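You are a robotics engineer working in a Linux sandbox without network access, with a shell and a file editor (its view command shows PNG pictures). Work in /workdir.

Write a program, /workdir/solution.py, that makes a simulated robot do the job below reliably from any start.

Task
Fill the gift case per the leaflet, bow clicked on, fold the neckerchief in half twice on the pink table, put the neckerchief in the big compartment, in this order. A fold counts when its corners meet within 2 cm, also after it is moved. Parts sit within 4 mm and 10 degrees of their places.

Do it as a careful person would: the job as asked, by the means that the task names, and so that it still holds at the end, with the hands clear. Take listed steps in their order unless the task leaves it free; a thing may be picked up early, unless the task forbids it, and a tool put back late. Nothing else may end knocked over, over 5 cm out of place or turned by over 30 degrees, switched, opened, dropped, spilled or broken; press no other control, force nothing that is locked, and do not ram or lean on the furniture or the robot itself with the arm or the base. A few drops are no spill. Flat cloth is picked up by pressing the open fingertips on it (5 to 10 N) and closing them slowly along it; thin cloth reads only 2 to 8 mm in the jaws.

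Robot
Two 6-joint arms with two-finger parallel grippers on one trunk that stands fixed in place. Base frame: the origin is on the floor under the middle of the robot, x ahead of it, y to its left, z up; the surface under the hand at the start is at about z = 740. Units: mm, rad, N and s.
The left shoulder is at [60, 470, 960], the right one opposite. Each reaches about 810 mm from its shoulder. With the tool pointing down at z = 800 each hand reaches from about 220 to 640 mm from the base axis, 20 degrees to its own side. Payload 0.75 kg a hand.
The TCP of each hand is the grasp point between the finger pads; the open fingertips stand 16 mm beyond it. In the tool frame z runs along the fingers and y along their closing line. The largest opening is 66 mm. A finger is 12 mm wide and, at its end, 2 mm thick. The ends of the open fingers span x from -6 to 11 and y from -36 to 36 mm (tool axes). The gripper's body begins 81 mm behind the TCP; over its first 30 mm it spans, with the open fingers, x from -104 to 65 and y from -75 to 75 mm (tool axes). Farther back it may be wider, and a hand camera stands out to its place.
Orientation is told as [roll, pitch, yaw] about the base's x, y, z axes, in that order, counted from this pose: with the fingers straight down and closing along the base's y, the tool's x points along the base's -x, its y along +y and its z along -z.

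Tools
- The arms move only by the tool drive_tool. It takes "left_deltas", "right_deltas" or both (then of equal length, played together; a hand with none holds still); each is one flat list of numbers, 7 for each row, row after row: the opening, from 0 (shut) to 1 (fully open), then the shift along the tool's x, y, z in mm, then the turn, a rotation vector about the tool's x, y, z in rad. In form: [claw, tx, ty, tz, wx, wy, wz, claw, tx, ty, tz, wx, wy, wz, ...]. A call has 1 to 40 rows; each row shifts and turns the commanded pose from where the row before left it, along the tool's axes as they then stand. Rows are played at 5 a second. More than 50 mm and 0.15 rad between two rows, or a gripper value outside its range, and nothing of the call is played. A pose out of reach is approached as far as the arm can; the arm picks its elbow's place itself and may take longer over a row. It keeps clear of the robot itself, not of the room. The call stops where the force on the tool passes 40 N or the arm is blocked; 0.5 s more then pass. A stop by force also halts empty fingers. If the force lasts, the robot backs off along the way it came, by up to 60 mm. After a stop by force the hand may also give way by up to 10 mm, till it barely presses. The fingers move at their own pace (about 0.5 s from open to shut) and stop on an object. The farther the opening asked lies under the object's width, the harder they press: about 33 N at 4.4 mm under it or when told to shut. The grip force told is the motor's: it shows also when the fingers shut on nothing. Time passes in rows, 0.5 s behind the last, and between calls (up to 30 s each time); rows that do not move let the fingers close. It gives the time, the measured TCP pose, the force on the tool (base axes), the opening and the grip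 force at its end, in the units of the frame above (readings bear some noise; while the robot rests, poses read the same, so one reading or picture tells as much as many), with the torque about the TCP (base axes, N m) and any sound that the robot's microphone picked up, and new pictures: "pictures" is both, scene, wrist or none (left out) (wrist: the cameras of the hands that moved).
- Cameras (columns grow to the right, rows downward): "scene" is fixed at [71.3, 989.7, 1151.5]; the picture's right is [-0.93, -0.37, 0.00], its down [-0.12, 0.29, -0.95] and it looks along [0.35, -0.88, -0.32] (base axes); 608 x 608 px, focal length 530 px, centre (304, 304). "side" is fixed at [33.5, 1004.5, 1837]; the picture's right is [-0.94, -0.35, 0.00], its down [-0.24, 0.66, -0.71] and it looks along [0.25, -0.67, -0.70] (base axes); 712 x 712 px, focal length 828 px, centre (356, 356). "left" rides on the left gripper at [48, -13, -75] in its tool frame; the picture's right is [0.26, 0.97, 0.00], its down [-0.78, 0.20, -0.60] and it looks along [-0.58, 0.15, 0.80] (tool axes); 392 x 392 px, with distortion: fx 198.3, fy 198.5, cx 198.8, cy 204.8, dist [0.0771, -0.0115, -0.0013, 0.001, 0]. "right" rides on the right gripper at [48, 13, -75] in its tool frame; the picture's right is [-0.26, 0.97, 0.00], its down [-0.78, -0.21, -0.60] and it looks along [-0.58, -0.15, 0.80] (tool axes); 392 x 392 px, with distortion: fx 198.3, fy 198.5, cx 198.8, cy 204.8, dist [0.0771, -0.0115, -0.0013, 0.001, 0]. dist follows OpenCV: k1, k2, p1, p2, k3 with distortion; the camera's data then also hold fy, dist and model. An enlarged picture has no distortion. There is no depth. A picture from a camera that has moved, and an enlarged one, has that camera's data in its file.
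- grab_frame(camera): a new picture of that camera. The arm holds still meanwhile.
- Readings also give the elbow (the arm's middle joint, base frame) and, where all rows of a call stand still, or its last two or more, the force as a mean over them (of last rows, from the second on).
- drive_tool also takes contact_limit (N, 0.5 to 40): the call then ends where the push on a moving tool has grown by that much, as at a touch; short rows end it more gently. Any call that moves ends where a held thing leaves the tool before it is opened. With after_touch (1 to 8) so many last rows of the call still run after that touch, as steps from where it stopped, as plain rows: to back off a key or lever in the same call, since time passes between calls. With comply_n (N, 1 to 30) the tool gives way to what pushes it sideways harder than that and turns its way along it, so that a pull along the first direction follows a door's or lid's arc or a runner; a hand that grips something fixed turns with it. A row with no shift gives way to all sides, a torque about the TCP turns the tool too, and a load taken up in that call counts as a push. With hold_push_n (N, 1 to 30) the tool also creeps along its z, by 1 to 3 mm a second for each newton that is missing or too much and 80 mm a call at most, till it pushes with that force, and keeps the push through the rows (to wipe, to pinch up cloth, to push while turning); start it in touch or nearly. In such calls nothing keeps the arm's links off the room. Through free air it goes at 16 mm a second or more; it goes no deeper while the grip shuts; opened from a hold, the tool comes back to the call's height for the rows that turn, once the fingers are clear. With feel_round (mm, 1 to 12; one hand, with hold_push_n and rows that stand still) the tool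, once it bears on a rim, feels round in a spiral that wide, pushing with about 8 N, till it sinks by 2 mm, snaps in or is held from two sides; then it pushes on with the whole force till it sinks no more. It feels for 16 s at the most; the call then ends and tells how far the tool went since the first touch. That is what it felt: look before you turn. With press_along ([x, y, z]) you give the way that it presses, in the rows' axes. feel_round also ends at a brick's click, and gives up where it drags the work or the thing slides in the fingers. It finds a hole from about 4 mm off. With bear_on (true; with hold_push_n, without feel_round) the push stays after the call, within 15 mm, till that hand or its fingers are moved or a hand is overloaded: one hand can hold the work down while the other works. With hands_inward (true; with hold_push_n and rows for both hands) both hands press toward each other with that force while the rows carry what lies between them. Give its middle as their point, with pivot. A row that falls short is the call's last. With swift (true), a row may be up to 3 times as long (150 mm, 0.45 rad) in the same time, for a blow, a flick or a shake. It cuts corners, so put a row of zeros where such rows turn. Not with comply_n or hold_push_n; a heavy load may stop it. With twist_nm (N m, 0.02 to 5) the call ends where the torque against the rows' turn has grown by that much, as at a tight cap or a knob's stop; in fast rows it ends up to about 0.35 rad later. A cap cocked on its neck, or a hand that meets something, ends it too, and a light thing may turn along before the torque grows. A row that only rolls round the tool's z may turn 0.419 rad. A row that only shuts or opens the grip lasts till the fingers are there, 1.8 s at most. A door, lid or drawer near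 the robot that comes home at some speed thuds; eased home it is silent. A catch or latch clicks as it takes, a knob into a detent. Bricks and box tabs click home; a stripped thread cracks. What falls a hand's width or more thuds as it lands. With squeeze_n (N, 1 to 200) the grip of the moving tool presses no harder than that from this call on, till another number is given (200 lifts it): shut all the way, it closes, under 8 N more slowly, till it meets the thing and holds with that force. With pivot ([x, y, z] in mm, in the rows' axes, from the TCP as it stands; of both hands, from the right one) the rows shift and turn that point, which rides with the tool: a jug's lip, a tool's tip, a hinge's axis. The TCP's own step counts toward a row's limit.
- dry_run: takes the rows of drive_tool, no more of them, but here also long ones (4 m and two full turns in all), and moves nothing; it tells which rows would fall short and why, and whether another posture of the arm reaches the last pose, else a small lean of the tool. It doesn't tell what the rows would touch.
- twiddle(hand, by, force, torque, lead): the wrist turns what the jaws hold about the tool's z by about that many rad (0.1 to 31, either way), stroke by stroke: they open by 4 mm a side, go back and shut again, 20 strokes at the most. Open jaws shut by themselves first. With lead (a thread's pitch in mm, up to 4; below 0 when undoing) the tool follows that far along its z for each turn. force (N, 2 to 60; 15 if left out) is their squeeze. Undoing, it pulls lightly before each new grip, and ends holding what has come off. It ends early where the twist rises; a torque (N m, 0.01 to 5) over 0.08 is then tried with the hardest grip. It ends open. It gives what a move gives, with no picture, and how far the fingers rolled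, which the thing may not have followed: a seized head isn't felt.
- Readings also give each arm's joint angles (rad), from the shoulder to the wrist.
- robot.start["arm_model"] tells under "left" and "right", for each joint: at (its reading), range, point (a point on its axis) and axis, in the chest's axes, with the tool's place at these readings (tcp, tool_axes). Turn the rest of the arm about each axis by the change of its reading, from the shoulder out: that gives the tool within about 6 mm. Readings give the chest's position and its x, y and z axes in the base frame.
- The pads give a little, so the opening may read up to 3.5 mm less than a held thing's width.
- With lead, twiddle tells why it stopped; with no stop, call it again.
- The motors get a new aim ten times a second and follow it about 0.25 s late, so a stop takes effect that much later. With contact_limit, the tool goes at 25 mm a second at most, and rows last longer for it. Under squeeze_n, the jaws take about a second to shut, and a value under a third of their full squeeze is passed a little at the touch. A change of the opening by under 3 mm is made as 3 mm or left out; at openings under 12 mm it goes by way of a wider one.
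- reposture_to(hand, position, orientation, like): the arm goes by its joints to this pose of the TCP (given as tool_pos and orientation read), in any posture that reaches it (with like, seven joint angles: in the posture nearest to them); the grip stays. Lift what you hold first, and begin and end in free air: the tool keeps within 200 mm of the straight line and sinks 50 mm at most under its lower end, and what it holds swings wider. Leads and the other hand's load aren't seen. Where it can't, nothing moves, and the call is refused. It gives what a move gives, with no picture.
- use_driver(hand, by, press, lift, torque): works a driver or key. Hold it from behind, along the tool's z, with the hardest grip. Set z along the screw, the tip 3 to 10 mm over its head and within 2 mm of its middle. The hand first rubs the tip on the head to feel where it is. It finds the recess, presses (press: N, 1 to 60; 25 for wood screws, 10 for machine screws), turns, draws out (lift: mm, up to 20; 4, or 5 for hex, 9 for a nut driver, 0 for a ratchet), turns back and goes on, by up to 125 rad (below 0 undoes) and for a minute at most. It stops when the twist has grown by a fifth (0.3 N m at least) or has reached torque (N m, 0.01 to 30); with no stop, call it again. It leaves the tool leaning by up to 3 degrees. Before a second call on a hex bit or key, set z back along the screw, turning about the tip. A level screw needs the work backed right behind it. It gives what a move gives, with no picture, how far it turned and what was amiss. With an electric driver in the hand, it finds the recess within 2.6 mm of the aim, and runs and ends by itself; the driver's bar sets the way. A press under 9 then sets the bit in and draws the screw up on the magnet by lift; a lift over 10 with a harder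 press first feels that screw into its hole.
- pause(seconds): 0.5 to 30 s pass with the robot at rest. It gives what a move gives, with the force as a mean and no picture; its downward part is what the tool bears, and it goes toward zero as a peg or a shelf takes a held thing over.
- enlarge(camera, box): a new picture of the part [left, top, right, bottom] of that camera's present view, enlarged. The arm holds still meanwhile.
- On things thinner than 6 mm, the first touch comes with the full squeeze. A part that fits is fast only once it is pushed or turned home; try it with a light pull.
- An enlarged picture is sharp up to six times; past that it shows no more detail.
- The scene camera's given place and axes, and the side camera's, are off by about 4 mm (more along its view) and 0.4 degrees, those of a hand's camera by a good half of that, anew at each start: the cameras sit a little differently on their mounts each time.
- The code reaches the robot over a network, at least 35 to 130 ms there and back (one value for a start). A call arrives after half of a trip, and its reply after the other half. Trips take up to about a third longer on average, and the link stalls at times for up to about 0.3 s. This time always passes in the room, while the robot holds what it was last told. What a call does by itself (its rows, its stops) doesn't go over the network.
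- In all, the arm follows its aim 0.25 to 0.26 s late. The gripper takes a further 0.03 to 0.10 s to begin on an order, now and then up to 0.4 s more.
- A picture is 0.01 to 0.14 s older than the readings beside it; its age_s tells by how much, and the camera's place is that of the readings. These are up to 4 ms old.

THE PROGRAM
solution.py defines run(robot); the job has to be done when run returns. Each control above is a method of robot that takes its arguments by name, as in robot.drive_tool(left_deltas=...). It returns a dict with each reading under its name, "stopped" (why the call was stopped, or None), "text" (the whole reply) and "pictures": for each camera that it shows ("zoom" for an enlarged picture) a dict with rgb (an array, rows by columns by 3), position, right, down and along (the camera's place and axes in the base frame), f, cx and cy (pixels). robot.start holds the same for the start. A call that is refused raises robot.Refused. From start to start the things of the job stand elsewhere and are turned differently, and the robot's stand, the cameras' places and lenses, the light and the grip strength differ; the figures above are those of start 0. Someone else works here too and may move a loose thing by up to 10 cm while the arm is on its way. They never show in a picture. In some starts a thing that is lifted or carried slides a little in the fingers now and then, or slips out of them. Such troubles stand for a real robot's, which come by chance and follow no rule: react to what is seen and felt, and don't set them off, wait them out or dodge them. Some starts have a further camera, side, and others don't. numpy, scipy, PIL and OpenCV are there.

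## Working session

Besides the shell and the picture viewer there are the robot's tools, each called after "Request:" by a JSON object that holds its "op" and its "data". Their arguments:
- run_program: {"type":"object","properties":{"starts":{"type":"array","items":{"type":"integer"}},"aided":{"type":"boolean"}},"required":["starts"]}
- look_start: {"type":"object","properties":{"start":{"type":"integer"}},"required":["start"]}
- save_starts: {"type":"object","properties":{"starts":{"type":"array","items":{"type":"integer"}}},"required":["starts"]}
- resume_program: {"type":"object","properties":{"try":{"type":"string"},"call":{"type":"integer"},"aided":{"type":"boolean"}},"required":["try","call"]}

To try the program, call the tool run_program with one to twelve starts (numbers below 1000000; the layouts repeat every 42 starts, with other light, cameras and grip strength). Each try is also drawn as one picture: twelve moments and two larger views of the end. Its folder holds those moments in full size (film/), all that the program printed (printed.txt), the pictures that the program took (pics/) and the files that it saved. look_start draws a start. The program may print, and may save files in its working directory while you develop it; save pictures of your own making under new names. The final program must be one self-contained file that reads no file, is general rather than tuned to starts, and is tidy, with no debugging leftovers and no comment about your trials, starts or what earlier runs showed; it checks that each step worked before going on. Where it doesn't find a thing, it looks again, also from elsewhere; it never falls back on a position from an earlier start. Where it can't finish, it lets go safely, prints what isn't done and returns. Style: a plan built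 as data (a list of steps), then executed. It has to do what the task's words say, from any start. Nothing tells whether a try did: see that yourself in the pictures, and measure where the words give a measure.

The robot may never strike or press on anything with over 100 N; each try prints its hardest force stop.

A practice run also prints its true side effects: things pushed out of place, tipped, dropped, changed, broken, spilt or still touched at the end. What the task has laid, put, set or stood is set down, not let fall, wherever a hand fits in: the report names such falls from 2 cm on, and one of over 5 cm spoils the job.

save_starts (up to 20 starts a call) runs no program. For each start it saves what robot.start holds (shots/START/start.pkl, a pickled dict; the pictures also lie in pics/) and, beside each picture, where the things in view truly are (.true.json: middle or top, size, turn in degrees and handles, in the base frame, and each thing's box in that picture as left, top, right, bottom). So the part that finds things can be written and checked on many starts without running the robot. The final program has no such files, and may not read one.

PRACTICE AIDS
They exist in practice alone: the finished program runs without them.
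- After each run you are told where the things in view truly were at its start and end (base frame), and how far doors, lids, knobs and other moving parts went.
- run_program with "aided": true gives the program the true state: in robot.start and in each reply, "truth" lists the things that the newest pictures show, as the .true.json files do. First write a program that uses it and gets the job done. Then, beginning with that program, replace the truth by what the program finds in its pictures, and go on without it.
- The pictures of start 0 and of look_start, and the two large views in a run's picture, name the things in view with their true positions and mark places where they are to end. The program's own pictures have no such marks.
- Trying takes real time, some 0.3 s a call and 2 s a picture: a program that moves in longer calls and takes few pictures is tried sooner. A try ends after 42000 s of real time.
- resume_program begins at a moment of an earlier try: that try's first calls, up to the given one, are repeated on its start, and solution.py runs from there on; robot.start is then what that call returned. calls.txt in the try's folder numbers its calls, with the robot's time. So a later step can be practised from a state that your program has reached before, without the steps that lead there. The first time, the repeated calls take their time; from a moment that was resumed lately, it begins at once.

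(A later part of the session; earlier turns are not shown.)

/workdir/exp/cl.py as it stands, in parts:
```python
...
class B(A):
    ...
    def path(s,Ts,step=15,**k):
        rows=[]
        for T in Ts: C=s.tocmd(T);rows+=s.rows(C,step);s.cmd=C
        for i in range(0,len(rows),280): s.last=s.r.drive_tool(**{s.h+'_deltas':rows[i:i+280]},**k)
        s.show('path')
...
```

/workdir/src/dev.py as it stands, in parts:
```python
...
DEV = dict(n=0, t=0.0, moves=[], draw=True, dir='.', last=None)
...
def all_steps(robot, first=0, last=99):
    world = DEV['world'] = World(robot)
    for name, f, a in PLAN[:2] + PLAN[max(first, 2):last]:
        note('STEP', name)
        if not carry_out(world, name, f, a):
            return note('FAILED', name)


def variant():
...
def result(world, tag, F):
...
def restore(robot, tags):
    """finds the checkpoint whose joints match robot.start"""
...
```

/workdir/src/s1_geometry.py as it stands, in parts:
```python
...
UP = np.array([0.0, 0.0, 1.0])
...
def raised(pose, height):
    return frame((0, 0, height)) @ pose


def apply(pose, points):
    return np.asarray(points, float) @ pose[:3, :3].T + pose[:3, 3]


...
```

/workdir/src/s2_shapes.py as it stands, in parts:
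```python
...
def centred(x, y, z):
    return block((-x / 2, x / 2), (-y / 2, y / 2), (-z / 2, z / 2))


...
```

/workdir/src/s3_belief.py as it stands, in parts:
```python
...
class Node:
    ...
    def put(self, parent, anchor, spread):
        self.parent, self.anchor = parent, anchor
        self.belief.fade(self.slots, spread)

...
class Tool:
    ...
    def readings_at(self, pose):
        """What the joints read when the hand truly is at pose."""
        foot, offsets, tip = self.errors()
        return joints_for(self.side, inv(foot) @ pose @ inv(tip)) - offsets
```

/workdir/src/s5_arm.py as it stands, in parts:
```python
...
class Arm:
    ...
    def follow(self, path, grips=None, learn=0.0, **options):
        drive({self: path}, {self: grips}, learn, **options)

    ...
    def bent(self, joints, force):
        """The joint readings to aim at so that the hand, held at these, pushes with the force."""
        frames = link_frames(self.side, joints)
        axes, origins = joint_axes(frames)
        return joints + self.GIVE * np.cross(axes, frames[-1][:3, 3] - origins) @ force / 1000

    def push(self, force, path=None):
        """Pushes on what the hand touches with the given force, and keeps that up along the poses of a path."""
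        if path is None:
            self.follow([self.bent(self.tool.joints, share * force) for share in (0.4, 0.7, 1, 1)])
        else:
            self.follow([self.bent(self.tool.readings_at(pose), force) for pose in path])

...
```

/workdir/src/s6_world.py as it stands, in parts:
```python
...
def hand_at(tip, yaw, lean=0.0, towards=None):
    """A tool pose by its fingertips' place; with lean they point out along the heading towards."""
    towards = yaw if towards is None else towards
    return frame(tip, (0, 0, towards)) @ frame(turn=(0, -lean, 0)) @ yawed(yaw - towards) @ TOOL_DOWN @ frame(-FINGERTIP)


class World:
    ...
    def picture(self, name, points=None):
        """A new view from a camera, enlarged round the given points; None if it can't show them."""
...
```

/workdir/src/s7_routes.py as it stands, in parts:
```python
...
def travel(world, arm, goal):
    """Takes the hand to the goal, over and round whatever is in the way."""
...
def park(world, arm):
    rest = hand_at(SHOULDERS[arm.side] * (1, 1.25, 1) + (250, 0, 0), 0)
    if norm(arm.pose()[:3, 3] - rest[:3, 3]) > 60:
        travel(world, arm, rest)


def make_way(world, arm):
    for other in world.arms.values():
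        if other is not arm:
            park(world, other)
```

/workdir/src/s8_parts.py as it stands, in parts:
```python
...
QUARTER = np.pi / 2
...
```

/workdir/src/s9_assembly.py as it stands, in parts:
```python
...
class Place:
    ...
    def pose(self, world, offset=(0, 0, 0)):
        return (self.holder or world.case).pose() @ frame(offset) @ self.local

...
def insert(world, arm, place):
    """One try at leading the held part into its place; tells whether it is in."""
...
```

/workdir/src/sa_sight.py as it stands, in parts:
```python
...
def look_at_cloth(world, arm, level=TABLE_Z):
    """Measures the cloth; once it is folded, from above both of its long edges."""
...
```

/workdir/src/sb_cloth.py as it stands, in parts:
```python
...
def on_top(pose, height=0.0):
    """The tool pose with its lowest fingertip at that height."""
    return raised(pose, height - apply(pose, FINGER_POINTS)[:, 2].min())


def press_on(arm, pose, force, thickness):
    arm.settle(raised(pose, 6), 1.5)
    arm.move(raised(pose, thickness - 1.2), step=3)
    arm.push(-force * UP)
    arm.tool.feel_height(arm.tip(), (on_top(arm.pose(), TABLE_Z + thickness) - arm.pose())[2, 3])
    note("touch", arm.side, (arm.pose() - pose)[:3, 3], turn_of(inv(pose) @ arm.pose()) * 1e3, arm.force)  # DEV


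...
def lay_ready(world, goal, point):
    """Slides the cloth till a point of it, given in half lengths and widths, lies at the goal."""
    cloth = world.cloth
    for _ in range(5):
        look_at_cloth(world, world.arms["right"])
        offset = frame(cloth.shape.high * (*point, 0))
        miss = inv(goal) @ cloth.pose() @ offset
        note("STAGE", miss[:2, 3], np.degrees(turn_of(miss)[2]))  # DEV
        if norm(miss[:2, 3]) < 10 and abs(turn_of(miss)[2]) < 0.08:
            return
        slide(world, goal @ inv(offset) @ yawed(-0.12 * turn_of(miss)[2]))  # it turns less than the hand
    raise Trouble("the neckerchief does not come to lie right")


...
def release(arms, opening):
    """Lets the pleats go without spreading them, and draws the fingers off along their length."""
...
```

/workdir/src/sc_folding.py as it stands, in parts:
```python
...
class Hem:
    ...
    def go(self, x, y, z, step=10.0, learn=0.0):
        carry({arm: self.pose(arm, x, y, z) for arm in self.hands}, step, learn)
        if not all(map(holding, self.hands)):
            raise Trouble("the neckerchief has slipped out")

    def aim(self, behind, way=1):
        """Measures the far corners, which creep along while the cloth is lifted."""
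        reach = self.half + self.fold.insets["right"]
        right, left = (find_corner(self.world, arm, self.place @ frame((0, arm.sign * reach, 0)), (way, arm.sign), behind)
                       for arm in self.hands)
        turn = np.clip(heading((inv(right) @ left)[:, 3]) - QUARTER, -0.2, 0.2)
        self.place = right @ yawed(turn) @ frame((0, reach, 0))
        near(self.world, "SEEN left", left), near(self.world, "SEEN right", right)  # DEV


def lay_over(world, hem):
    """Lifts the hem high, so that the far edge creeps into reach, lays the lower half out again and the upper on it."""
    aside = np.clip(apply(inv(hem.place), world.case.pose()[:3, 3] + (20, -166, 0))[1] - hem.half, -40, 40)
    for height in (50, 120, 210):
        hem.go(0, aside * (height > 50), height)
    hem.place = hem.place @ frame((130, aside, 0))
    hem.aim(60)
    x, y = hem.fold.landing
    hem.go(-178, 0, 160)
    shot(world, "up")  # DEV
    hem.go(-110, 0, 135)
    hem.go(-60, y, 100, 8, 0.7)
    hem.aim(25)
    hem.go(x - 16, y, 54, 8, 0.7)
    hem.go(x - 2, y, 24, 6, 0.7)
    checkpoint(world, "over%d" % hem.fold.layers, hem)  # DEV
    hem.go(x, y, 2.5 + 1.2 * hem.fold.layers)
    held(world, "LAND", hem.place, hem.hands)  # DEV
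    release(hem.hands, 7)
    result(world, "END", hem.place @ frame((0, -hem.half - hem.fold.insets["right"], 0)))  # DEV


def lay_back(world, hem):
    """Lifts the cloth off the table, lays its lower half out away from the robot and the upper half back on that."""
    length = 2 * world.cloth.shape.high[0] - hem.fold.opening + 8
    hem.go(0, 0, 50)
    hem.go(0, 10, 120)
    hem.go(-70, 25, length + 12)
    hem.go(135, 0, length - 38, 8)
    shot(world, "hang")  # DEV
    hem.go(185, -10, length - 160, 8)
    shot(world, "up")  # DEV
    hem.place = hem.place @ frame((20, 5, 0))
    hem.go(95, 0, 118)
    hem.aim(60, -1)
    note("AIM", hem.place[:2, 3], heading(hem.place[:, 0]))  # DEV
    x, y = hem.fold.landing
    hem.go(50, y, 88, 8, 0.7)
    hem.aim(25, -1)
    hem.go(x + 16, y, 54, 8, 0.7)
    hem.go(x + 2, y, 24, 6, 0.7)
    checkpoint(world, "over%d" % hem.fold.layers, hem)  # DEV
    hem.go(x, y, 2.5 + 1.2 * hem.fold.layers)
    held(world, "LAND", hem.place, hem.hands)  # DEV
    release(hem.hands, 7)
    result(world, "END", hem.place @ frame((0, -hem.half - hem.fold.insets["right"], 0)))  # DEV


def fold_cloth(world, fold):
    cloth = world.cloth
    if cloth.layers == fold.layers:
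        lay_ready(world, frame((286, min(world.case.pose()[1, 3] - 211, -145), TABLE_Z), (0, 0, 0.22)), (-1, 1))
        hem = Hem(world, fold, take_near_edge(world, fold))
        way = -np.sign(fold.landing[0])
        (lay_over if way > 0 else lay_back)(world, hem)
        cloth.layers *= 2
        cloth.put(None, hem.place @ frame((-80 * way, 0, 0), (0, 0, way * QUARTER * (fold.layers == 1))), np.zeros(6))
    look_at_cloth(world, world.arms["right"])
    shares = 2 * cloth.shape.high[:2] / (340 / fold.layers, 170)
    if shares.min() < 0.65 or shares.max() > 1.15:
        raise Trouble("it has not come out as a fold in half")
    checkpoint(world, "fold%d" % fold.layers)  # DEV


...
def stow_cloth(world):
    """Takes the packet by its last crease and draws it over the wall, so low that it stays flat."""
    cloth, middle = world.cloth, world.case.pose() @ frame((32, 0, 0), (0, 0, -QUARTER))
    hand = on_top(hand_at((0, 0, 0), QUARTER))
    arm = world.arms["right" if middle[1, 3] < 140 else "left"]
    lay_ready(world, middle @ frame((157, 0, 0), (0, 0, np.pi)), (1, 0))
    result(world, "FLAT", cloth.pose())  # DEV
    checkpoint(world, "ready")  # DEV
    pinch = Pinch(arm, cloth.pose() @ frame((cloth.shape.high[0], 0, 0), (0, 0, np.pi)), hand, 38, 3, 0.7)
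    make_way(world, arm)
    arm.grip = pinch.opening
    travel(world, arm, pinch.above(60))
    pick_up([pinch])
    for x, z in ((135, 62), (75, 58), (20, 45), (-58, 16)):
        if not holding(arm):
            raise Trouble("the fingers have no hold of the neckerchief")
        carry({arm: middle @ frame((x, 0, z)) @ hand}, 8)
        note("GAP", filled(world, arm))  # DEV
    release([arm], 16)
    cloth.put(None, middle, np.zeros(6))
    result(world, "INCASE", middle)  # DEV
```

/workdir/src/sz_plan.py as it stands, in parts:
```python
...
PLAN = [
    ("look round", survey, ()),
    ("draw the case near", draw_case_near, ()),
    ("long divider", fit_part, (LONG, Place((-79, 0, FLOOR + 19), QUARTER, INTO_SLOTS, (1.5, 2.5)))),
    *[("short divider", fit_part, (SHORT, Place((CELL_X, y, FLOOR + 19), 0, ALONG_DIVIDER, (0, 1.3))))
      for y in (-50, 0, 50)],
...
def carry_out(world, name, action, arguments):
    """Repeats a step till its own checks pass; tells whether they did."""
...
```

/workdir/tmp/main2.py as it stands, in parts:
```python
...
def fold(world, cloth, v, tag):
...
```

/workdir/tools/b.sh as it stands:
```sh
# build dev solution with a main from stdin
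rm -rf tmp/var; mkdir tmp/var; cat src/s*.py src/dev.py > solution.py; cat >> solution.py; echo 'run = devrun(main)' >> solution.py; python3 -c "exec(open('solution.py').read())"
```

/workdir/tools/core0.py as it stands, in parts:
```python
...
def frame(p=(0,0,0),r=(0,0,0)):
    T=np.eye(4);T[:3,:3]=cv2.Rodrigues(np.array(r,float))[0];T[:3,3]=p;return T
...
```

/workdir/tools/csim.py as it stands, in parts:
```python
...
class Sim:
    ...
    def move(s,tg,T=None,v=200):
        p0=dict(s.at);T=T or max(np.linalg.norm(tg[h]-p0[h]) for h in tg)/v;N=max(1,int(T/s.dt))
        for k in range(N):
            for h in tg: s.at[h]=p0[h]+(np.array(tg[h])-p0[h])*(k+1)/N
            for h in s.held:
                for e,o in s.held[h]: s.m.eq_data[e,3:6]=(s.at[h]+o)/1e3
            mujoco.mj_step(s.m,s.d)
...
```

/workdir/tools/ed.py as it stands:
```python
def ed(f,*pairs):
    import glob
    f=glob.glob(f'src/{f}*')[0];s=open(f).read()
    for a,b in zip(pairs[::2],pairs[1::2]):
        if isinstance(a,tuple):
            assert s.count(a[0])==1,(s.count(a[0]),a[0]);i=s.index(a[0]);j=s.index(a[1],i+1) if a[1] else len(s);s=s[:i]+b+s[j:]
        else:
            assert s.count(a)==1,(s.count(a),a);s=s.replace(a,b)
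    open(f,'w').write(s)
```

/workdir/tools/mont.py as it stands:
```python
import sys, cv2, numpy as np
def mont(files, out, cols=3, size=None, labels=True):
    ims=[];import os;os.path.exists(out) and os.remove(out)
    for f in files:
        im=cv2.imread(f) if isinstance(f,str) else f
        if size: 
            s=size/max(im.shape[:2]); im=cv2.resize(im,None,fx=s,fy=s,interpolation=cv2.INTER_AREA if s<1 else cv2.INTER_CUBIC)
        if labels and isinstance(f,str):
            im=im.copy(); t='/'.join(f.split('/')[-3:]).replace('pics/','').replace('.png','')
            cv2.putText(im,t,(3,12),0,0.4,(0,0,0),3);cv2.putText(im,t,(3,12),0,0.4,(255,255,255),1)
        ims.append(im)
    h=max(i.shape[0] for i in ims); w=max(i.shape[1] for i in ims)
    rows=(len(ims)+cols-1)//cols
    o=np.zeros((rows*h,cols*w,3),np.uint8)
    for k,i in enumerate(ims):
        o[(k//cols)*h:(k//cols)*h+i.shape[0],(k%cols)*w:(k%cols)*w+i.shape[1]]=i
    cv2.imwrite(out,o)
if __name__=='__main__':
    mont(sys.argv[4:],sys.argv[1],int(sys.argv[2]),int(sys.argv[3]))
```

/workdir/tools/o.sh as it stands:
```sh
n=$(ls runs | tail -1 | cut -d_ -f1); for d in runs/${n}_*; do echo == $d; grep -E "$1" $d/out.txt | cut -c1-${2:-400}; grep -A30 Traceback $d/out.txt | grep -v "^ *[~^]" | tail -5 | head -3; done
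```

View /workdir/tmp/m.png

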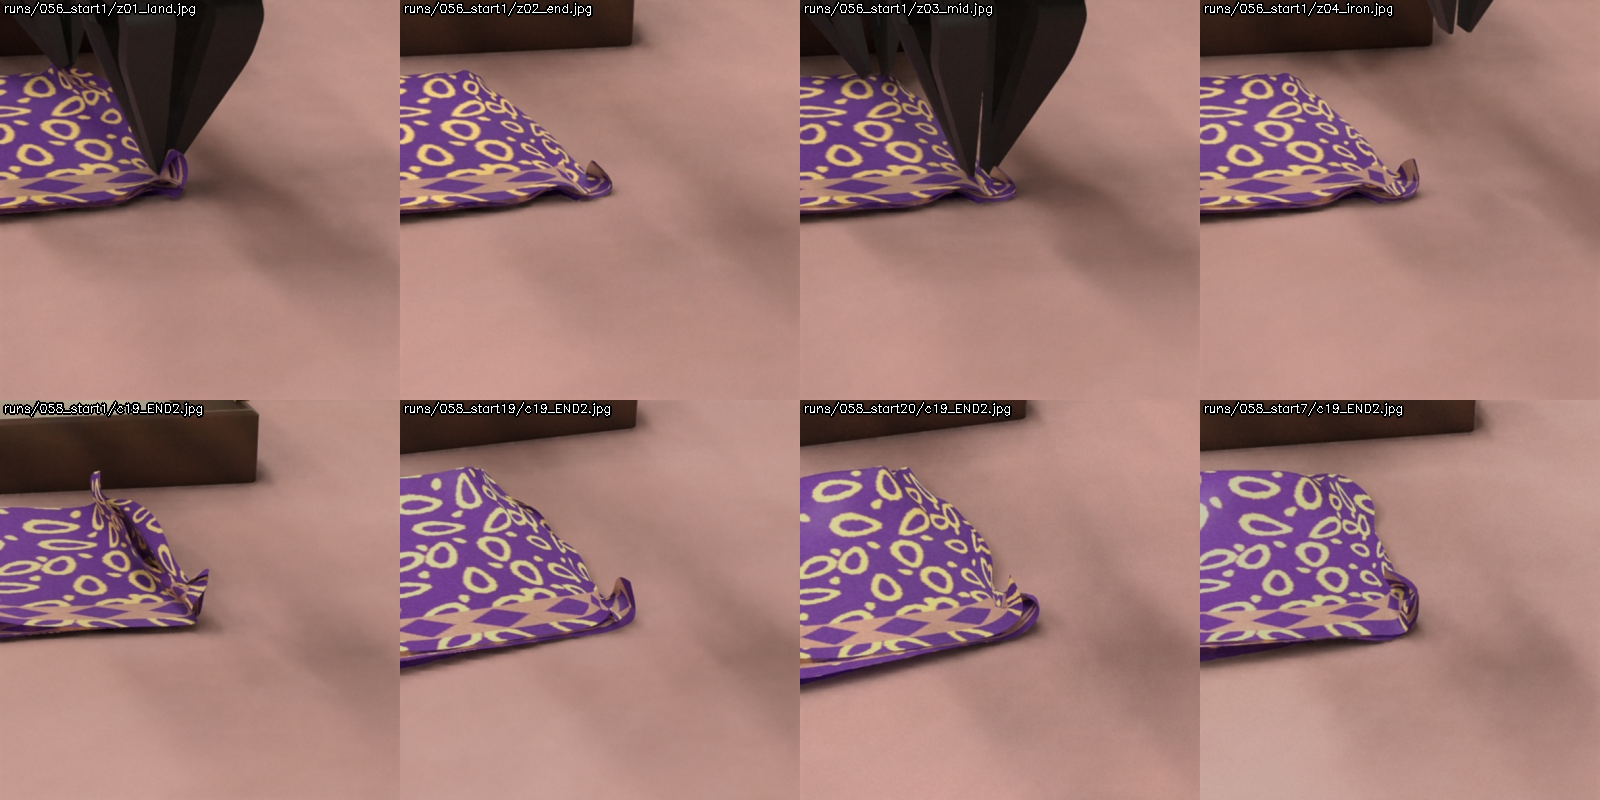

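```bash
cd /workdir && cp src/sc_folding.py tmp/sc_layback.py && cat src/s9_assembly.py | sed -n 1,300p
```

```text
# ---------------------------------------------------------------------------------------------
# Filling the case
# ---------------------------------------------------------------------------------------------

class Place:
    """Where a part belongs in the case, or rests in another holder.

    The way in leads through the given offsets from there, with the hand stirring by so many mm
    along x and y.
    """

    def __init__(self, middle, yaw, way, stir=(0, 0), clicks=False, holder=None):
        self.local, self.way = frame(middle, (0, 0, yaw)), np.array(way, float)
        self.stir, self.clicks, self.holder, self.height = stir, clicks, holder, way[0][2] + 5

    def pose(self, world, offset=(0, 0, 0)):
        return (self.holder or world.case).pose() @ frame(offset) @ self.local

    def offsets(self):
        pace = 0.5 if any(self.stir) else 4.0
        steps = np.vstack([np.linspace(a, b, int((a - b)[2] / pace) + 2)[1:] for a, b in zip(self.way, self.way[1:])])
        angles = np.arange(len(steps) - 2)
        steps[:-2, :2] += np.c_[np.cos(angles), np.sin(angles)] * self.stir
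        return steps


def strain(arm, pose, lift):
    """How awkward a pose is for the arm; infinite if it, or the pose so much higher, is out of reach."""
    lean = np.arccos(np.clip(-pose[2, 2], -1, 1))
    if lean > 1.25:
        return np.inf
    joints = arm.tool.readings_at(pose)
    margin = min((joints - JOINT_MIN).min(), (JOINT_MAX - joints).min())
    if margin < 0.04 or not arm.reaches(raised(pose, lift)):
        return np.inf
    return lean + 0.05 / margin + 0.08 * abs(joints[5]) + 0.1 * abs(joints[3])


def best_turn(room, kind, pose, grasp, opening, lift):
    """Of the tool poses that the part's symmetry allows for a grasp: (cost, pose) of the best."""
    options = [pose @ yawed(angle) @ grasp for angle in spins(kind.symmetry)]
    best = np.inf, None
    for cost, option in sorted(((strain(room.arm, o, lift), o) for o in options), key=lambda entry: entry[0]):
        if cost >= best[0]:
            break
        gap = min(room.gap(apply(option, finger_points(opening)), 15), room.arm_gap(option) - 6)
        if gap > 1 and cost + 2 / gap < best[0]:
            best = cost + 2 / gap, option
    return best


def plan_grasp(world, part, start, goal, lift):
    """The best (cost, arm, tool pose) to take a part at start so that it can be set down at goal."""
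    kind, best = part.kind, (np.inf, None, None)
    for arm in world.arms.values():
        room = Room(world, arm, [part], parked=True)
        for (x, z), tilt in itertools.product(kind.grips, np.radians(sorted(range(-150, 151, 5), key=abs))):
            grasp = frame((x, 0, z), (0, tilt, 0)) @ TOOL_DOWN @ frame(-FINGERTIP)
            leans = [np.arccos(np.clip(-(pose @ grasp)[2, 2], -1, 1)) for pose in (start, goal) if pose[2, 2] > 0.9]
            if sum(leans) < best[0]:
                setting = best_turn(room, kind, goal, grasp, kind.width + 8, lift)[0]
                if setting < best[0]:
                    taking, pose = best_turn(room, kind, start, grasp, kind.width + 18, 25)
                    if setting + taking < best[0]:
                        best = setting + taking, arm, pose
    return best


def around(node, margin):
    low, high = node.shape.low - margin, node.shape.high + margin
    return apply(node.pose(), block(*zip(low, high)))


def sight_landmarks(world, arm, views):
    """Brings the case, and with it the arm's calibration, up to date."""
    world.track(world.case, views, on_table(0.8, 0.006))
    for node in world.racks + [part for part in world.parts if part.place and part.kind in (LONG, SHORT)]:
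        world.fit(views, node, 0.55)
    if not arm.held:
        world.fit([view for view in views if view.camera.name == arm.side], arm.hand, 0.55)


def check_loose_parts(world, views):
    """Finds those parts again that have been moved."""
    gone = [part for part in world.parts if part in world.things and not part.parent
            and world.fit(views, part, np.inf) < UNSEEN - 0.05]
    if gone:
        note("GONE", [part.name for part in gone])  # DEV
        world.things = [node for node in world.things if node not in gone]
        table = TableMap(views, world.scene()[2:])
        for part in gone:
            find_part(world, part, table)


def take(world, part, goal, lift):
    """Picks the part up so that it can be set down at the goal; gives the arm that holds it."""
    kind = part.kind
    cost, arm, pose = plan_grasp(world, part, part.pose(), goal, lift)
    if arm is None:
        raise Trouble("no way to grasp it")
    note("take", part.name, arm.side, cost, np.degrees(joints_for(arm.side, pose)), np.degrees(np.arccos(-pose[2, 2])))  # DEV
    grasp = inv(part.pose()) @ pose
    make_way(world, arm)
    arm.grip = kind.width + 18
    above = apply(part.pose(), part.shape.points)[:, 2].max() + 14 - apply(pose, FINGERTIP)[2]
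    travel(world, arm, within_reach(arm, raised(pose, TABLE_Z + 135 - pose[2, 3])))
    views = world.pictures(arm)
    sight_landmarks(world, arm, views)
    check_loose_parts(world, views)
    if part not in world.things or norm((part.pose() @ grasp - pose)[:3, 3]) > 8:
        raise Trouble("it has been moved")
    travel(world, arm, within_reach(arm, raised(pose, above)))
    views = world.pictures(arm, around(part, 25))
    sight_landmarks(world, arm, views)
    if not world.track(part, views, on_table(2, 0.05)):
        world.things.remove(part)
        raise Trouble("it is not where it was")
    compare(world, [part.name])  # DEV
    if norm(turn_of(inv(pose) @ part.pose() @ grasp)) > 0.2 or norm((part.pose() @ grasp - pose)[:3, 3]) > 10:
        raise Trouble("it has been moved")
    pose = part.pose() @ grasp
    arm.settle(raised(pose, above - 9), 1.6)
    arm.settle(pose, 1.5, height=1.5)
    arm.set_grip(0, squeeze_n=kind.squeeze)
    note("gripped", arm.tool.opening)  # DEV
    if abs(arm.tool.opening - kind.width + 1) > 4.5 or arm.tool.opening < 0.3:
        raise Trouble("the fingers missed it")
    held = inv(grasp)
    held[[0, 2], 3] = (inv(arm.pose()) @ part.pose())[[0, 2], 3]
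    part.put(arm.tool, held, kind.slip + (0.5, 0.25, 0.5, 0.013, 0.015, 0.013))
    part.place = None
    arm.held = part
    arm.move(raised(arm.pose(), 20))
    return arm


def sight_held(world, arm, place):
    """Measures the held part and its place together."""
    part = arm.held
    views = world.pictures(arm, np.r_[around(part, 5), apply(place.pose(world), centred(70, 70, 30))])
    sight_landmarks(world, arm, views)
    if arm.tool.opening < 0.3 or not world.track(part, views, part.kind.slip):
        raise Trouble("it is not in the hand")
    note("held", world.belief.mean[part.slots] * [1, 1, 1, 57, 57, 57])  # DEV
    compare(world, [part.name])  # DEV


def misfit(world, part, place):
    """How far the part is off its place: (shift in the place's axes, angle)."""
    pose = inv(place.pose(world)) @ part.pose()
    turns = spins(120 if part.kind.symmetry > 8 else part.kind.symmetry)
    return pose[:3, 3], min(norm(turn_of(yawed(angle) @ pose)) for angle in turns)


def insert(world, arm, place):
    """One try at leading the held part into its place; tells whether it is in."""
    part, kind = arm.held, arm.held.kind
    pose = best_turn(Room(world, arm), kind, place.pose(world), inv(part.local()), kind.width + 8, place.height)[1]
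    if pose is None:
        raise Trouble("its place is out of reach")
    spin = inv(place.pose(world)) @ pose @ part.local()

    def tool_at(*offset):
        return place.pose(world, offset) @ spin @ inv(part.local())

    def height():
        return misfit(world, part, place)[0][2]

    travel(world, arm, within_reach(arm, tool_at(0, 0, place.height + 6)))
    sight_held(world, arm, place)
    arm.settle(tool_at(*place.way[0]), point=part.local()[:3, 3])
    arm.heard = ""
    arm.follow([arm.tool.readings_at(tool_at(*offset)) for offset in place.offsets()])
    note("entered", (arm.pose() - tool_at(*place.way[-1]))[:3, 3], arm.force)  # DEV
    entered = height() < place.way[-1, 2] + 4.5
    if entered:
        sight_held(world, arm, place)
        shift, angle = misfit(world, part, place)
        note("misfit", shift, np.degrees(angle))  # DEV
        if any(place.stir):
            entered = norm(shift[:2]) < 3 and shift[2] < place.way[-1, 2] + 5 and angle * part.shape.radius < 4
        else:
            arm.settle(tool_at(0, 0, 3), 1.0, part.local()[:3, 3])
    if entered:
        arm.move(tool_at(0, 0, -1.5), step=4)
        note("down", (arm.pose() - tool_at(0, 0, 0))[:3, 3], arm.force, arm.heard)  # DEV
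        entered = height() < 4
    if place.clicks:
        for force in (10, 16, 22, 28, 34):
            if entered and not arm.heard:
                arm.push(-force * UP)
                note("push", force, height(), arm.force, arm.heard)  # DEV
        entered = bool(arm.heard)
        arm.move(raised(arm.pose(), 0.5))
    if not entered:
        note("RETRY", part.name)  # DEV
        arm.move(within_reach(arm, raised(arm.pose(), place.height - height())), step=5)
    return entered


def withdraw(arm, opening, height):
    """Opens the fingers and draws them straight up, till their tips are at that height."""
    arm.set_grip(min(opening, FULL_OPENING))
    arm.move(within_reach(arm, raised(arm.pose(), max(0, height - apply(arm.pose(), FINGER_POINTS)[:, 2].min()))))


def seat(world, arm, place):
    """Sets the held part into the place, lets go and measures where it has ended."""
    part, spread = arm.held, (1.5, 1.5, 1.5, 0.02, 0.02, 0.02)
    if not any(insert(world, arm, place) for _ in range(5)):
        raise Trouble("it does not go in")
    part.put(None, part.pose(), spread)
    arm.held = None
    withdraw(arm, part.kind.width + 9, around(part, 0)[:, 2].max() + 15)
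    views = world.pictures(arm, around(part, 30))
    sight_landmarks(world, arm, views)
    if not place.holder:
        part.put(world.case, inv(world.case.pose()) @ part.pose(), np.zeros(6))
    seen = world.track(part, views, spread)
    shift, angle = misfit(world, part, place)
    note("SEATED", part.name[:5], seen, shift, np.degrees(angle), "true", true_misfit(part, place))  # DEV
    if not seen:
        world.things.remove(part)
    elif not place.holder and norm(shift) < 3.3 and angle < 0.13:
        part.place = place


def resting_places(world, arm):
    """Free rack slots and spots on the table where the held part could be set down."""
    part, room = arm.held, Room(world, arm, parked=True)
    for rack, pose in free_slots(world, part):
        yield Place(pose[:3, 3], 0, [(0, 0, 16), (0, 0, 5)], (1.5, 1.5), holder=rack)
    ground = world.add("table", None)
    circle = turned([(r, TABLE_Z + 14) for r in np.arange(0, part.shape.high[0] + 60, 15)])
    spots = block(np.arange(290, 560, 20), world.case.pose()[1, 3] + np.arange(-300, 460, 20), [0])
    for spot in sorted(spots, key=lambda spot: abs(norm((spot - SHOULDERS[arm.side])[:2]) - 430)):
        if room.gap(circle + spot) > 10:
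            for yaw in spins(8, np.pi):
                yield Place(spot + (TABLE_Z - part.shape.low[2]) * UP, yaw, [(0, 0, 16), (0, 0, 9)], holder=ground)


def let_go(world):
    """Sets down what the hands hold, and takes them clear."""
    put_cloth_down(world)
    for arm in world.arms.values():
        part = arm.held
        if part and arm.tool.opening < max(0.3, part.kind.width - 6):
            world.things.remove(part)
            part = arm.held = None
        if part:
            room = Room(world, arm)
            for place in resting_places(world, arm):
                if best_turn(room, part.kind, place.pose(world), inv(part.local()), part.kind.width + 8, 30)[0] < 3:
                    seat(world, arm, place)
                    break
        elif arm.tip()[2] < TABLE_Z + 105:
            withdraw(arm, arm.tool.opening + 10, TABLE_Z + 110)


def fit_part(world, kind, place):
    """Fetches a part of that kind and sets it into the place."""
    holder = next((arm for arm in world.arms.values() if arm.held), None)
    parts = [part for part in world.parts if part.kind is kind and not part.place]
    if not any(part in world.things for part in parts):
        search_for_parts(world)
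    parts = [part for part in parts if part in world.things]
    if not parts:
        raise Trouble("it is not to be seen")
    part = holder.held if holder else min(parts, key=lambda part: norm(misfit(world, part, place)[0]))
    seat(world, holder or take(world, part, place.pose(world), place.height), place)
    if not part.place:
        raise Trouble("it does not sit right")


def draw_case_near(world):
    """Where the clip is at the very end of the arm's reach, pulls the case up to 3 cm nearer."""
    card, case = next(part for part in world.parts if part.kind is GREETING), world.case.pose()
    arm = min(world.arms.values(), key=lambda a: norm(card.pose()[:3, 3] - SHOULDERS[a.side]))
    excess = norm((apply(case, (PIN_X, CLIP_Y, 0)) - arm.tool.mount.pose()[:3, 3])[:2]) - 655
    handle = np.array([-112, 103.5 * np.sign(SHOULDERS[arm.side][1]), 0])
    room, hull = Room(world, arm, [world.case], parked=True), surface_points(CASE, 15) + (0, 0, 10)
    pulls = [unit(handle) * length for length in (30, 24, 18, 12) if length < excess]
    pulls = [pull for pull in pulls if room.gap(apply(case, hull + pull)) > 7]
    grasp = hand_at(handle + (0, 0, 22), 0)
    if not pulls or not arm.reaches(case @ grasp) or room.gap(apply(case @ grasp, finger_points(24))) < 4:
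        return
    make_way(world, arm)
    arm.grip = 24
    travel(world, arm, raised(case @ grasp, 30))
    arm.settle(raised(case @ grasp, 20), 2.0)
    arm.move(case @ grasp)
    arm.set_grip(0, squeeze_n=30)
    arm.move(case @ frame(pulls[0]) @ inv(case) @ arm.pose(), step=4)
    world.case.anchor = world.case.anchor @ frame(pulls[0])
    arm.set_grip(18)
    arm.move(raised(arm.pose(), 60))
    world.track(world.case, world.pictures(arm, around(world.case, 20)), on_table(4, 0.03))
    note("PULLED", inv(case) @ world.case.pose()[:, 3])  # DEV
```

```bash
cd /workdir && cat src/s8_parts.py
```

```text
# ---------------------------------------------------------------------------------------------
# The parts and how they are found
# ---------------------------------------------------------------------------------------------

QUARTER = np.pi / 2


def spins(count, span=2 * np.pi):
    return np.arange(count) * span / count


class Kind:
    """A sort of part.  It is held across its y axis, with the fingertips at one of the grips (x, z)."""

    def __init__(self, name, shape, colour, symmetry, width, grips, squeeze, rocking=0.002):
        self.name, self.shape, self.colour, self.symmetry = name, shape, colour, symmetry
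        self.width, self.grips, self.squeeze = width, grips, squeeze
        self.slip = np.array([1, 0.05 + 5 * rocking, 1, rocking, 0.025 + rocking, rocking])
        self.standing = frame((0, 0, -shape.low[2])), spins(36 // symmetry, 2 * np.pi / symmetry)
        self.lying = frame((0, 0, -shape.low[1]), (QUARTER, 0, 0)), spins(36)


LONG = Kind("long divider", LONG_DIVIDER, "ply", 2, 5, [(22, 2)], 30)
SHORT = Kind("short divider", SHORT_DIVIDER, "ply", 2, 4, [(0, 2)], 30)
GREETING = Kind("greeting card", CARD, "card", 2, 2, [(0, 3)], 30)
SOAP = Kind("soap box", Shape([(centred(38, 38, 78), "green")]), "green", 4, 38, [(0, 15)], 12)
INCENSE = Kind("incense box", Shape([(centred(38, 38, 78), "blue")]), "blue", 4, 38, [(0, 15)], 12)
ROSE = Kind("rose water bottle", bottle("rose", "gold"), "rose", 24, 24.8, [(0, 25)], 25)
AMBER = Kind("amber oil bottle", bottle("amber", "black"), "amber", 24, 24.8, [(0, 25)], 25)
RIBBON = Kind("red bow", BOW, "red", 8, 38, [(0, -5)], 25, rocking=0.04)


# Fingertip places (ahead of the case, aside from it, height) and turns of the hand.
LOOKOUTS = ((-50, 40, 930, -0.2), (-120, -10, 865, -1.5), (40, 210, 980, -1.6), (50, 420, 990, -1.5),
            (-130, 250, 920, -1.0), (-60, 260, 980, 0.4))


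def look_round(world, arm):
    """Views of this arm's half of the table; the case and the fingers in them calibrate the arm."""
    sign, case, views = np.sign(SHOULDERS[arm.side][1]), world.case.pose(), []
    make_way(world, arm)
    arm.grip = FULL_OPENING
    for x, y, z, yaw in LOOKOUTS:
        travel(world, arm, within_reach(arm, hand_at((case[0, 3] + x, case[1, 3] + sign * y, z), sign * yaw)))
        view = world.picture(arm.side)
        world.track(world.case, [view], np.zeros(6))
        world.fit([view], arm.hand)
        views.append(view.keep())
    return views


def find_case(world):
    views = [world.first_views[name] for name in world.fixed_cameras + list(world.arms)]
    world.case = world.add("gift case", CASE)
    facing_leaflet = [(np.eye(4), np.radians(np.arange(-80, 81, 10)))]
    for _ in range(2):
        candidates = TableMap(views).find(CASE, ["cream", "wood"], facing_leaflet, 2)
        if world.identify(world.case, views[:-2], candidates * 3, on_table(20, 0.12)):
            return
        for arm in world.arms.values():
            park(world, arm)
        views = [world.picture(name) for name in world.fixed_cameras + list(world.arms)]
    raise Trouble("the gift case is not to be seen")


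def free_slots(world, part):
    """The rack slots that the part can stand in, as (rack, pose in it)."""
    row = (-54, -18, 18, 54)
    shape, offsets = {LONG: (LONG_RACK, [0]), SHORT: (SHORT_RACK, row), GREETING: (SHORT_RACK, row)}.get(part.kind, (0, ()))
    taken = [other.pose() for other in world.parts if other is not part and other in world.things]
    slots = [(rack, frame((0, y, FLOOR - part.shape.low[2]))) for rack in world.racks if rack.shape is shape for y in offsets]
    return [(rack, pose) for rack, pose in slots if all(norm((rack.pose() @ pose - other)[:3, 3]) > 15 for other in taken)]


def colour_share(world, views, part, pose):
    """How much of the part's colour shows where it would be seen at that pose."""
    seen = []
    for view in views:
        outline = Outline(view, part.shape, pose, world.scene(part) + view.arms, 60)
        if len(outline):
            inside = outline.pixels - 1.8 * outline.normals
            seen += list(view.chance(inside[None], part.kind.colour, "table")[0])
    return np.sum(seen) / (len(seen) + 10)


def find_part(world, part, table):
    """Searches the racks and the whole table top."""
    kind = part.kind
    taken = [other.pose()[:3, 3] for other in world.parts if other is not part and other in world.things]
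    racked = [rack.pose() @ pose for rack, pose in free_slots(world, part)]
    racked = [(colour_share(world, table.views, part, pose) - 0.2, pose) for pose in racked]
    if racked and world.identify(part, table.views, [max(racked, key=lambda entry: entry[0])], on_table(1, 0.01)):
        return True
    loose = [(score, pose) for score, pose in table.find(kind.shape, [kind.colour], [kind.standing])
             if all(norm(pose[:2, 3] - place[:2]) > 20 for place in taken)]
    if kind.symmetry in (4, 8):
        loose += [(score, pose @ yawed(np.pi / kind.symmetry)) for score, pose in loose[:1]]
    return world.identify(part, table.views, loose, on_table(5, 1.2 / kind.symmetry if kind.symmetry > 2 else 0.08))


def survey(world):
    for arm in world.arms.values():
        arm.resync()
    find_case(world)
    views = [world.first_views[name] for name in world.fixed_cameras]
    for side in ("right", "left"):
        views += look_round(world, world.arms[side])
    views[:len(world.fixed_cameras)] = [world.picture(name) for name in world.fixed_cameras]
    take_stock(world, views)


def search_for_parts(world):
    """Looks round again for the parts that have gone missing."""
    for side in ("left", "right"):
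        missing = [part for part in world.parts if part not in world.things]
        if missing:
            views = look_round(world, world.arms[side]) + [world.picture(name) for name in world.fixed_cameras]
            table = TableMap(views, world.scene()[2:])
            for part in missing:
                find_part(world, part, table)


def take_stock(world, views):
    table = TableMap(views, world.scene()[2:])
    for name, shape, colour, yaws, spread in (("leaflet", LEAFLET, "paper", np.radians(np.arange(-40, 41, 8)), 15),
                                              ("long rack", LONG_RACK, "rack", spins(18, np.pi), 6),
                                              ("short rack", SHORT_RACK, "rack", spins(18, np.pi), 6),
                                              ("neckerchief", CLOTH, "purple", spins(15, QUARTER), 8)):
        node = world.add(name, shape)
        if shape is CLOTH:
            world.cloth, node.layers = node, 1
        if not world.identify(node, views, table.find(shape, [colour], [(np.eye(4), yaws)]), on_table(spread, 0.08)):
            note("MISSING", name)  # DEV
            continue
        if colour == "rack":
            world.racks.append(node)
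        table = TableMap(views, world.scene()[2:])
        node.loosen(on_table(0.5, 0.003))
    for kind in (SOAP, INCENSE, ROSE, AMBER, RIBBON, SHORT, SHORT, SHORT, GREETING, LONG):
        part = world.add(kind.name, kind.shape)
        part.kind, part.place = kind, None
        world.parts.append(part)
        find_part(world, part, table)
    compare(world)  # DEV
```

```bash
cd /workdir && cat > tmp/e.py <<'EOF'
import sys; sys.path.insert(0,'tools')
from ed import ed
ed('sc', ('def lay_back(', 'def fold_cloth'), '',
 'def aim(self, behind, way=1):', 'def aim(self, behind):', '(way, arm.sign), behind)', '(1, arm.sign), behind)',
 ('        way = -np.sign', '    look_at_cloth(world, world.arms["right"])\n    shares'), '''        lay_over(world, hem)
        cloth.layers *= 2
        cloth.put(None, hem.place @ frame((-80, 0, 0), (0, 0, QUARTER * (fold.layers == 1))), np.zeros(6))
''',
 'middle @ frame((157, 0, 0), (0, 0, np.pi)), (1, 0))', 'middle @ frame((157, 0, 0)), (-1, 0))',
 'frame((cloth.shape.high[0], 0, 0), (0, 0, np.pi)), hand', 'frame((-cloth.shape.high[0], 0, 0)), hand')
ed('sz', '(9, -8)', '(-9, -12)')
open('src/sz_plan.py','a').write('''

def clear_hands(world):
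    for arm in world.arms.values():
        park(world, arm)


def run(robot):
    world = World(robot)
    undone = list(itertools.dropwhile(lambda step: carry_out(world, *step), PLAN))
    carry_out(world, "take the hands clear", clear_hands, ())
    print("Not done: " + ", ".join(name for name, _, _ in undone) if undone else "All done.")
''')
EOF
python3 tmp/e.py
cat > tmp/x2.py <<'EOF'
def closeup(world, tag, F, r=40):
    v = world.picture('scene', apply(F, centred(2 * r, 2 * r, r))); DEV['k'] = DEV.get('k', 0) + 1
    if v:
        cv2.imwrite('z%02d_%s.jpg' % (DEV['k'], tag), np.clip(v.rgb[..., ::-1], 0, 255).astype(np.uint8))


def show(world, tag, F):
    result(world, tag, F); closeup(world, tag, F, 30)


def main(robot):
    DEV.update(draw=False, shots=False)
    world, hem = restore(robot, '058_*/cp_over2')
    F = hem.place @ frame((0, -hem.half - hem.fold.insets["right"], 0))
    R = world.arms['right']
    x, y = hem.fold.landing
    show(world, 'OVER', F)
    hem.hands[R] = on_top(frame(turn=(0, 0.7, 0)) @ hem.hands[R])
    hem.go(x - 2, y, 24)
    hem.go(x, y, 4.9)
    show(world, 'LAND', F)
    release(hem.hands, 7)
    show(world, 'END', F)
    make_way(world, R)
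    # hold and iron
    hand = on_top(hand_at((0, 0, 0), -QUARTER))
    R.grip = 0
    travel(world, R, F @ frame((-30, 10, 40)) @ hand)
    press_on(R, F @ frame((-30, 10, 0)) @ hand, 3, 2)
    show(world, 'PRESS', F)
    gaps = np.linspace(0, 60, 16)
    R.follow([R.bent(R.tool.readings_at(F @ frame((-30 + g / 2, 10, 0)) @ hand), -3 * UP) for g in gaps], gaps)
    show(world, 'SPREAD', F)
    R.move(raised(R.pose(), 60))
    show(world, 'IRON', F)
EOF
cat tmp/x2.py | sh tools/b.sh
```

```text
(no output)
```

Request:
{"op": "resume_program", "data": {"try": "058_start1", "call": 168, "aided": true}}

```text
start 1: the program ran to its end; ended at 305 s after 25 calls; force stops 0; side effects: none; picture: runs/061_start1/film.png
truly, at the start (base frame, mm): long divider middle [415.0, 202.0, 765.0], turned 0.0 degrees; short divider middle [285.0, 333.0, 765.0], turned -90.0 degrees; short divider middle [285.0, 297.0, 765.0], turned -90.0 degrees; short divider middle [285.0, 261.0, 765.0], turned -90.0 degrees; greeting card middle [285.0, 369.0, 767.0], turned 0.0 degrees; soap box middle [642.0, 387.0, 779.0], turned -51.0 degrees; rose water bottle middle [327.0, 462.0, 785.0], turned -22.0 degrees; amber oil bottle middle [364.0, 338.0, 785.0], turned 147.0 degrees; incense box middle [543.0, 365.0, 779.0], turned -153.0 degrees; red bow middle [650.0, 154.0, 752.0], turned 178.0 degrees; neckerchief middle [415.0, -256.0, 740.0], its own corners [[257.0, -75.0, 740.0], [234.0, -414.0, 740.0], [573.0, -437.0, 740.0], [596.0, -98.0, 740.0]], 100% lying open; pink table top [580.0, -70.0, 740.0], turned -90.0 degrees; big compartment top [447.0, 45.0, 746.0], turned -90.0 degrees; gift case middle [415.0, 45.0, 765.0], turned -90.0 degrees
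truly, at the end (base frame, mm): long divider middle [415.0, 202.0, 765.0], turned 0.0 degrees; short divider middle [285.0, 333.0, 765.0], turned -90.0 degrees; short divider middle [285.0, 297.0, 765.0], turned -90.0 degrees; short divider middle [285.0, 261.0, 765.0], turned -90.0 degrees; greeting card middle [285.0, 369.0, 767.0], turned 0.0 degrees; soap box middle [642.0, 387.0, 779.0], turned -51.0 degrees; rose water bottle middle [327.0, 462.0, 785.0], turned -22.0 degrees; amber oil bottle middle [364.0, 338.0, 785.0], turned 147.0 degrees; incense box middle [543.0, 365.0, 779.0], turned -153.0 degrees; red bow middle [650.0, 154.0, 752.0], turned 178.0 degrees; neckerchief middle [398.0, -158.0, 744.0], its own corners [[453.0, -218.0, 740.0], [480.0, -219.0, 741.0], [477.0, -221.0, 745.0], [453.0, -215.0, 740.0]], 22% lying open; pink table top [580.0, -70.0, 740.0], turned -90.0 degrees; big compartment top [427.0, 65.0, 746.0], turned -90.0 degrees; gift case middle [396.0, 66.0, 765.0], turned -90.0 degrees; gift case leaflet middle [800.0, -11.0, 873.0], turned -89.0 degrees
```

```bash
cd /workdir && sh tools/o.sh 'gap|touch|STOP'; python3 tools/mont.py tmp/m.png 3 420 runs/061_start1/z0*.jpg
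```

```text
== runs/061_start1
275 OVER2 gap 38 xy 15 [[1,-2,0],[-14,-6,35],[-9,-3,35]] [-3,-3] 35 0.21
278 LAND2 gap 26 xy 7 [[1,-1,0],[2,-6,25],[4,-3,23]] [-3,-4] 25 0.22
284 END2 gap 26 xy 23 [[0,-2,0],[21,-9,13],[17,-8,12]] [-5,-3] 22 0.22
298 touch right [ 0.  -1.3  1.9] [ 5.  -1.8  4. ] [-0.5 -0.8  3.6]
298 PRESS2 gap 25 xy 21 [[0,-1,0],[19,-9,14],[16,-8,13]] [-4,-3] 22 0.22
302 SPREAD2 gap 27 xy 27 [[0,-2,0],[27,-5,0],[24,-7,6]] [-5,-1] 19 0.22
305 IRON2 gap 27 xy 27 [[0,-3,0],[27,-6,1],[23,-8,5]] [-4,0] 20 0.22
```

View /workdir/tmp/m.png

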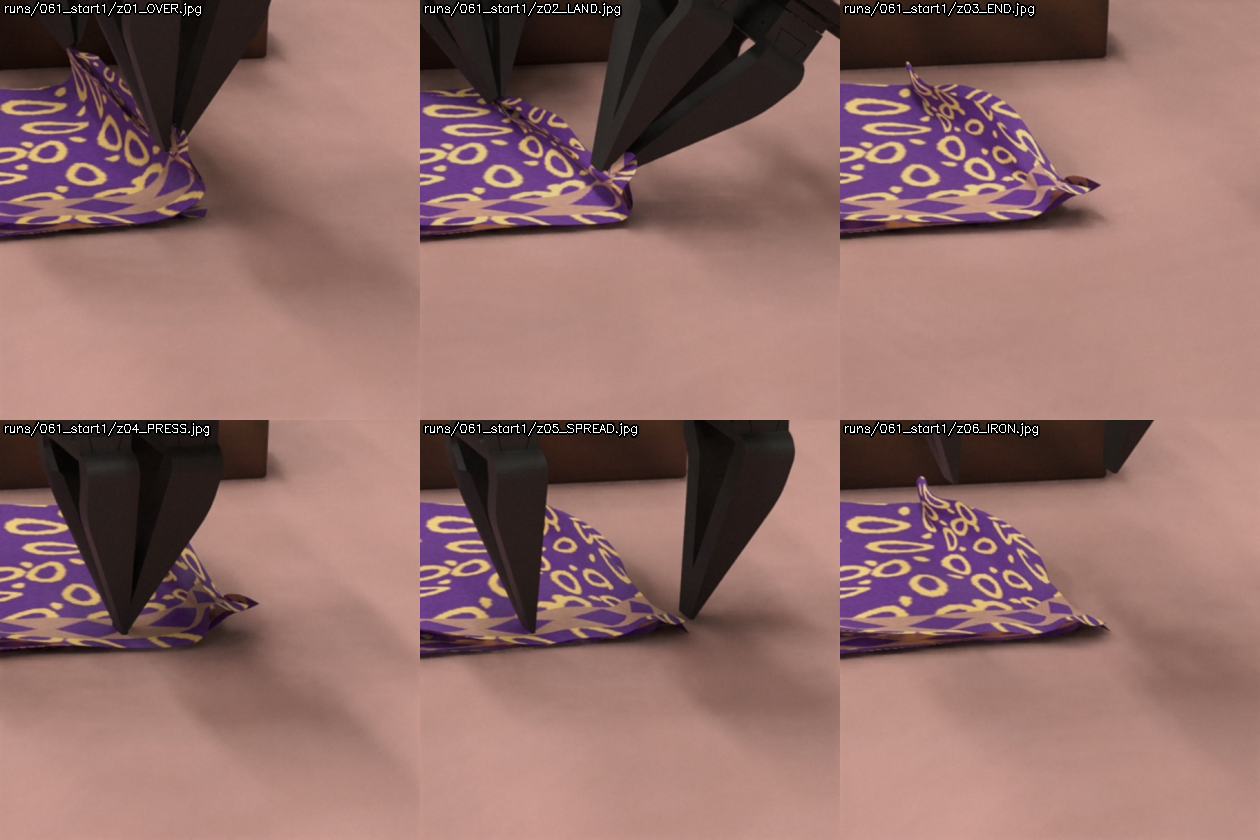

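```bash
cd /workdir && cat > tmp/e.py <<'EOF'
import sys; sys.path.insert(0,'tools')
from ed import ed
ed('sb', 'def lay_ready(', '''def smooth(world, spot):
    """One fingertip holds the cloth down at the spot, while the other strokes it out along the spot's x."""
    arm, hand, openings = world.arms["right"], on_top(hand_at((0, 0, 0), -QUARTER)), np.linspace(7, 64, 15)
    path = [spot @ frame((opening / 2, 0, 0)) @ hand for opening in openings]
    make_way(world, arm)
    arm.grip = openings[0]
    travel(world, arm, raised(path[0], 40))
    press_on(arm, path[0], 3, 2)
    arm.push(-3 * UP, path, openings)
    arm.move(raised(arm.pose(), 60))


def lay_ready(''')
ed('s5', 'def push(self, force, path=None):', 'def push(self, force, path=None, grips=None):',
 'for pose in path])\n\n    def set_grip', 'for pose in path], grips)\n\n    def set_grip')
ed('sc', 'insets, landing):\n        self.layers, self.opening, self.insets, self.landing = layers, opening, insets, landing',
 'insets, landing, tilt=0.0, smoothed=()):\n        self.layers, self.opening, self.insets, self.landing = layers, opening, insets, landing\n        self.tilt, self.smoothed = tilt, smoothed',
 '    hem.go(x - 16, y, 54, 8, 0.7)\n', '''    right = world.arms["right"]
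    hem.hands[right] = on_top(frame(turn=(0, hem.fold.tilt, 0)) @ hem.hands[right])
    hem.go(x - 16, y, 54, 8, 0.7)
''',
 'hem.go(-60, y, 100, 8, 0.7)', 'hem.go(x - 51, y, 100, 8, 0.7)',
 'hem.go(-110, 0, 135)', 'hem.go(x - 101, 0, 135)',
 '''    result(world, "END", hem.place @ frame((0, -hem.half - hem.fold.insets["right"], 0)))  # DEV
''', '''    result(world, "REL", hem.place @ frame((0, -hem.half - hem.fold.insets["right"], 0)))  # DEV
    for sign in hem.fold.smoothed:
        smooth(world, hem.place @ frame((x - 24, y + sign * hem.half, 0)))
    result(world, "END", hem.place @ frame((0, -hem.half - hem.fold.insets["right"], 0)))  # DEV
''')
ed('sz', '(9, -8)' if 0 else '(-9, -12))', '(-30, -7), 0.7, [-1])')
EOF
python3 tmp/e.py
cat > tmp/cloth.py <<'EOF'
def main(robot):
    DEV.update(draw=False, checkpoints=True)
    globals()['TRIES'] = 1
    k = variant()
    if k % 2:
        f = PLAN[12][2][0]; f.landing, f.smoothed = (-22, -4), [-1, 1]
    all_steps(robot, 12, 15)
EOF
cat tmp/cloth.py | sh tools/b.sh
```

```text
(no output)
```

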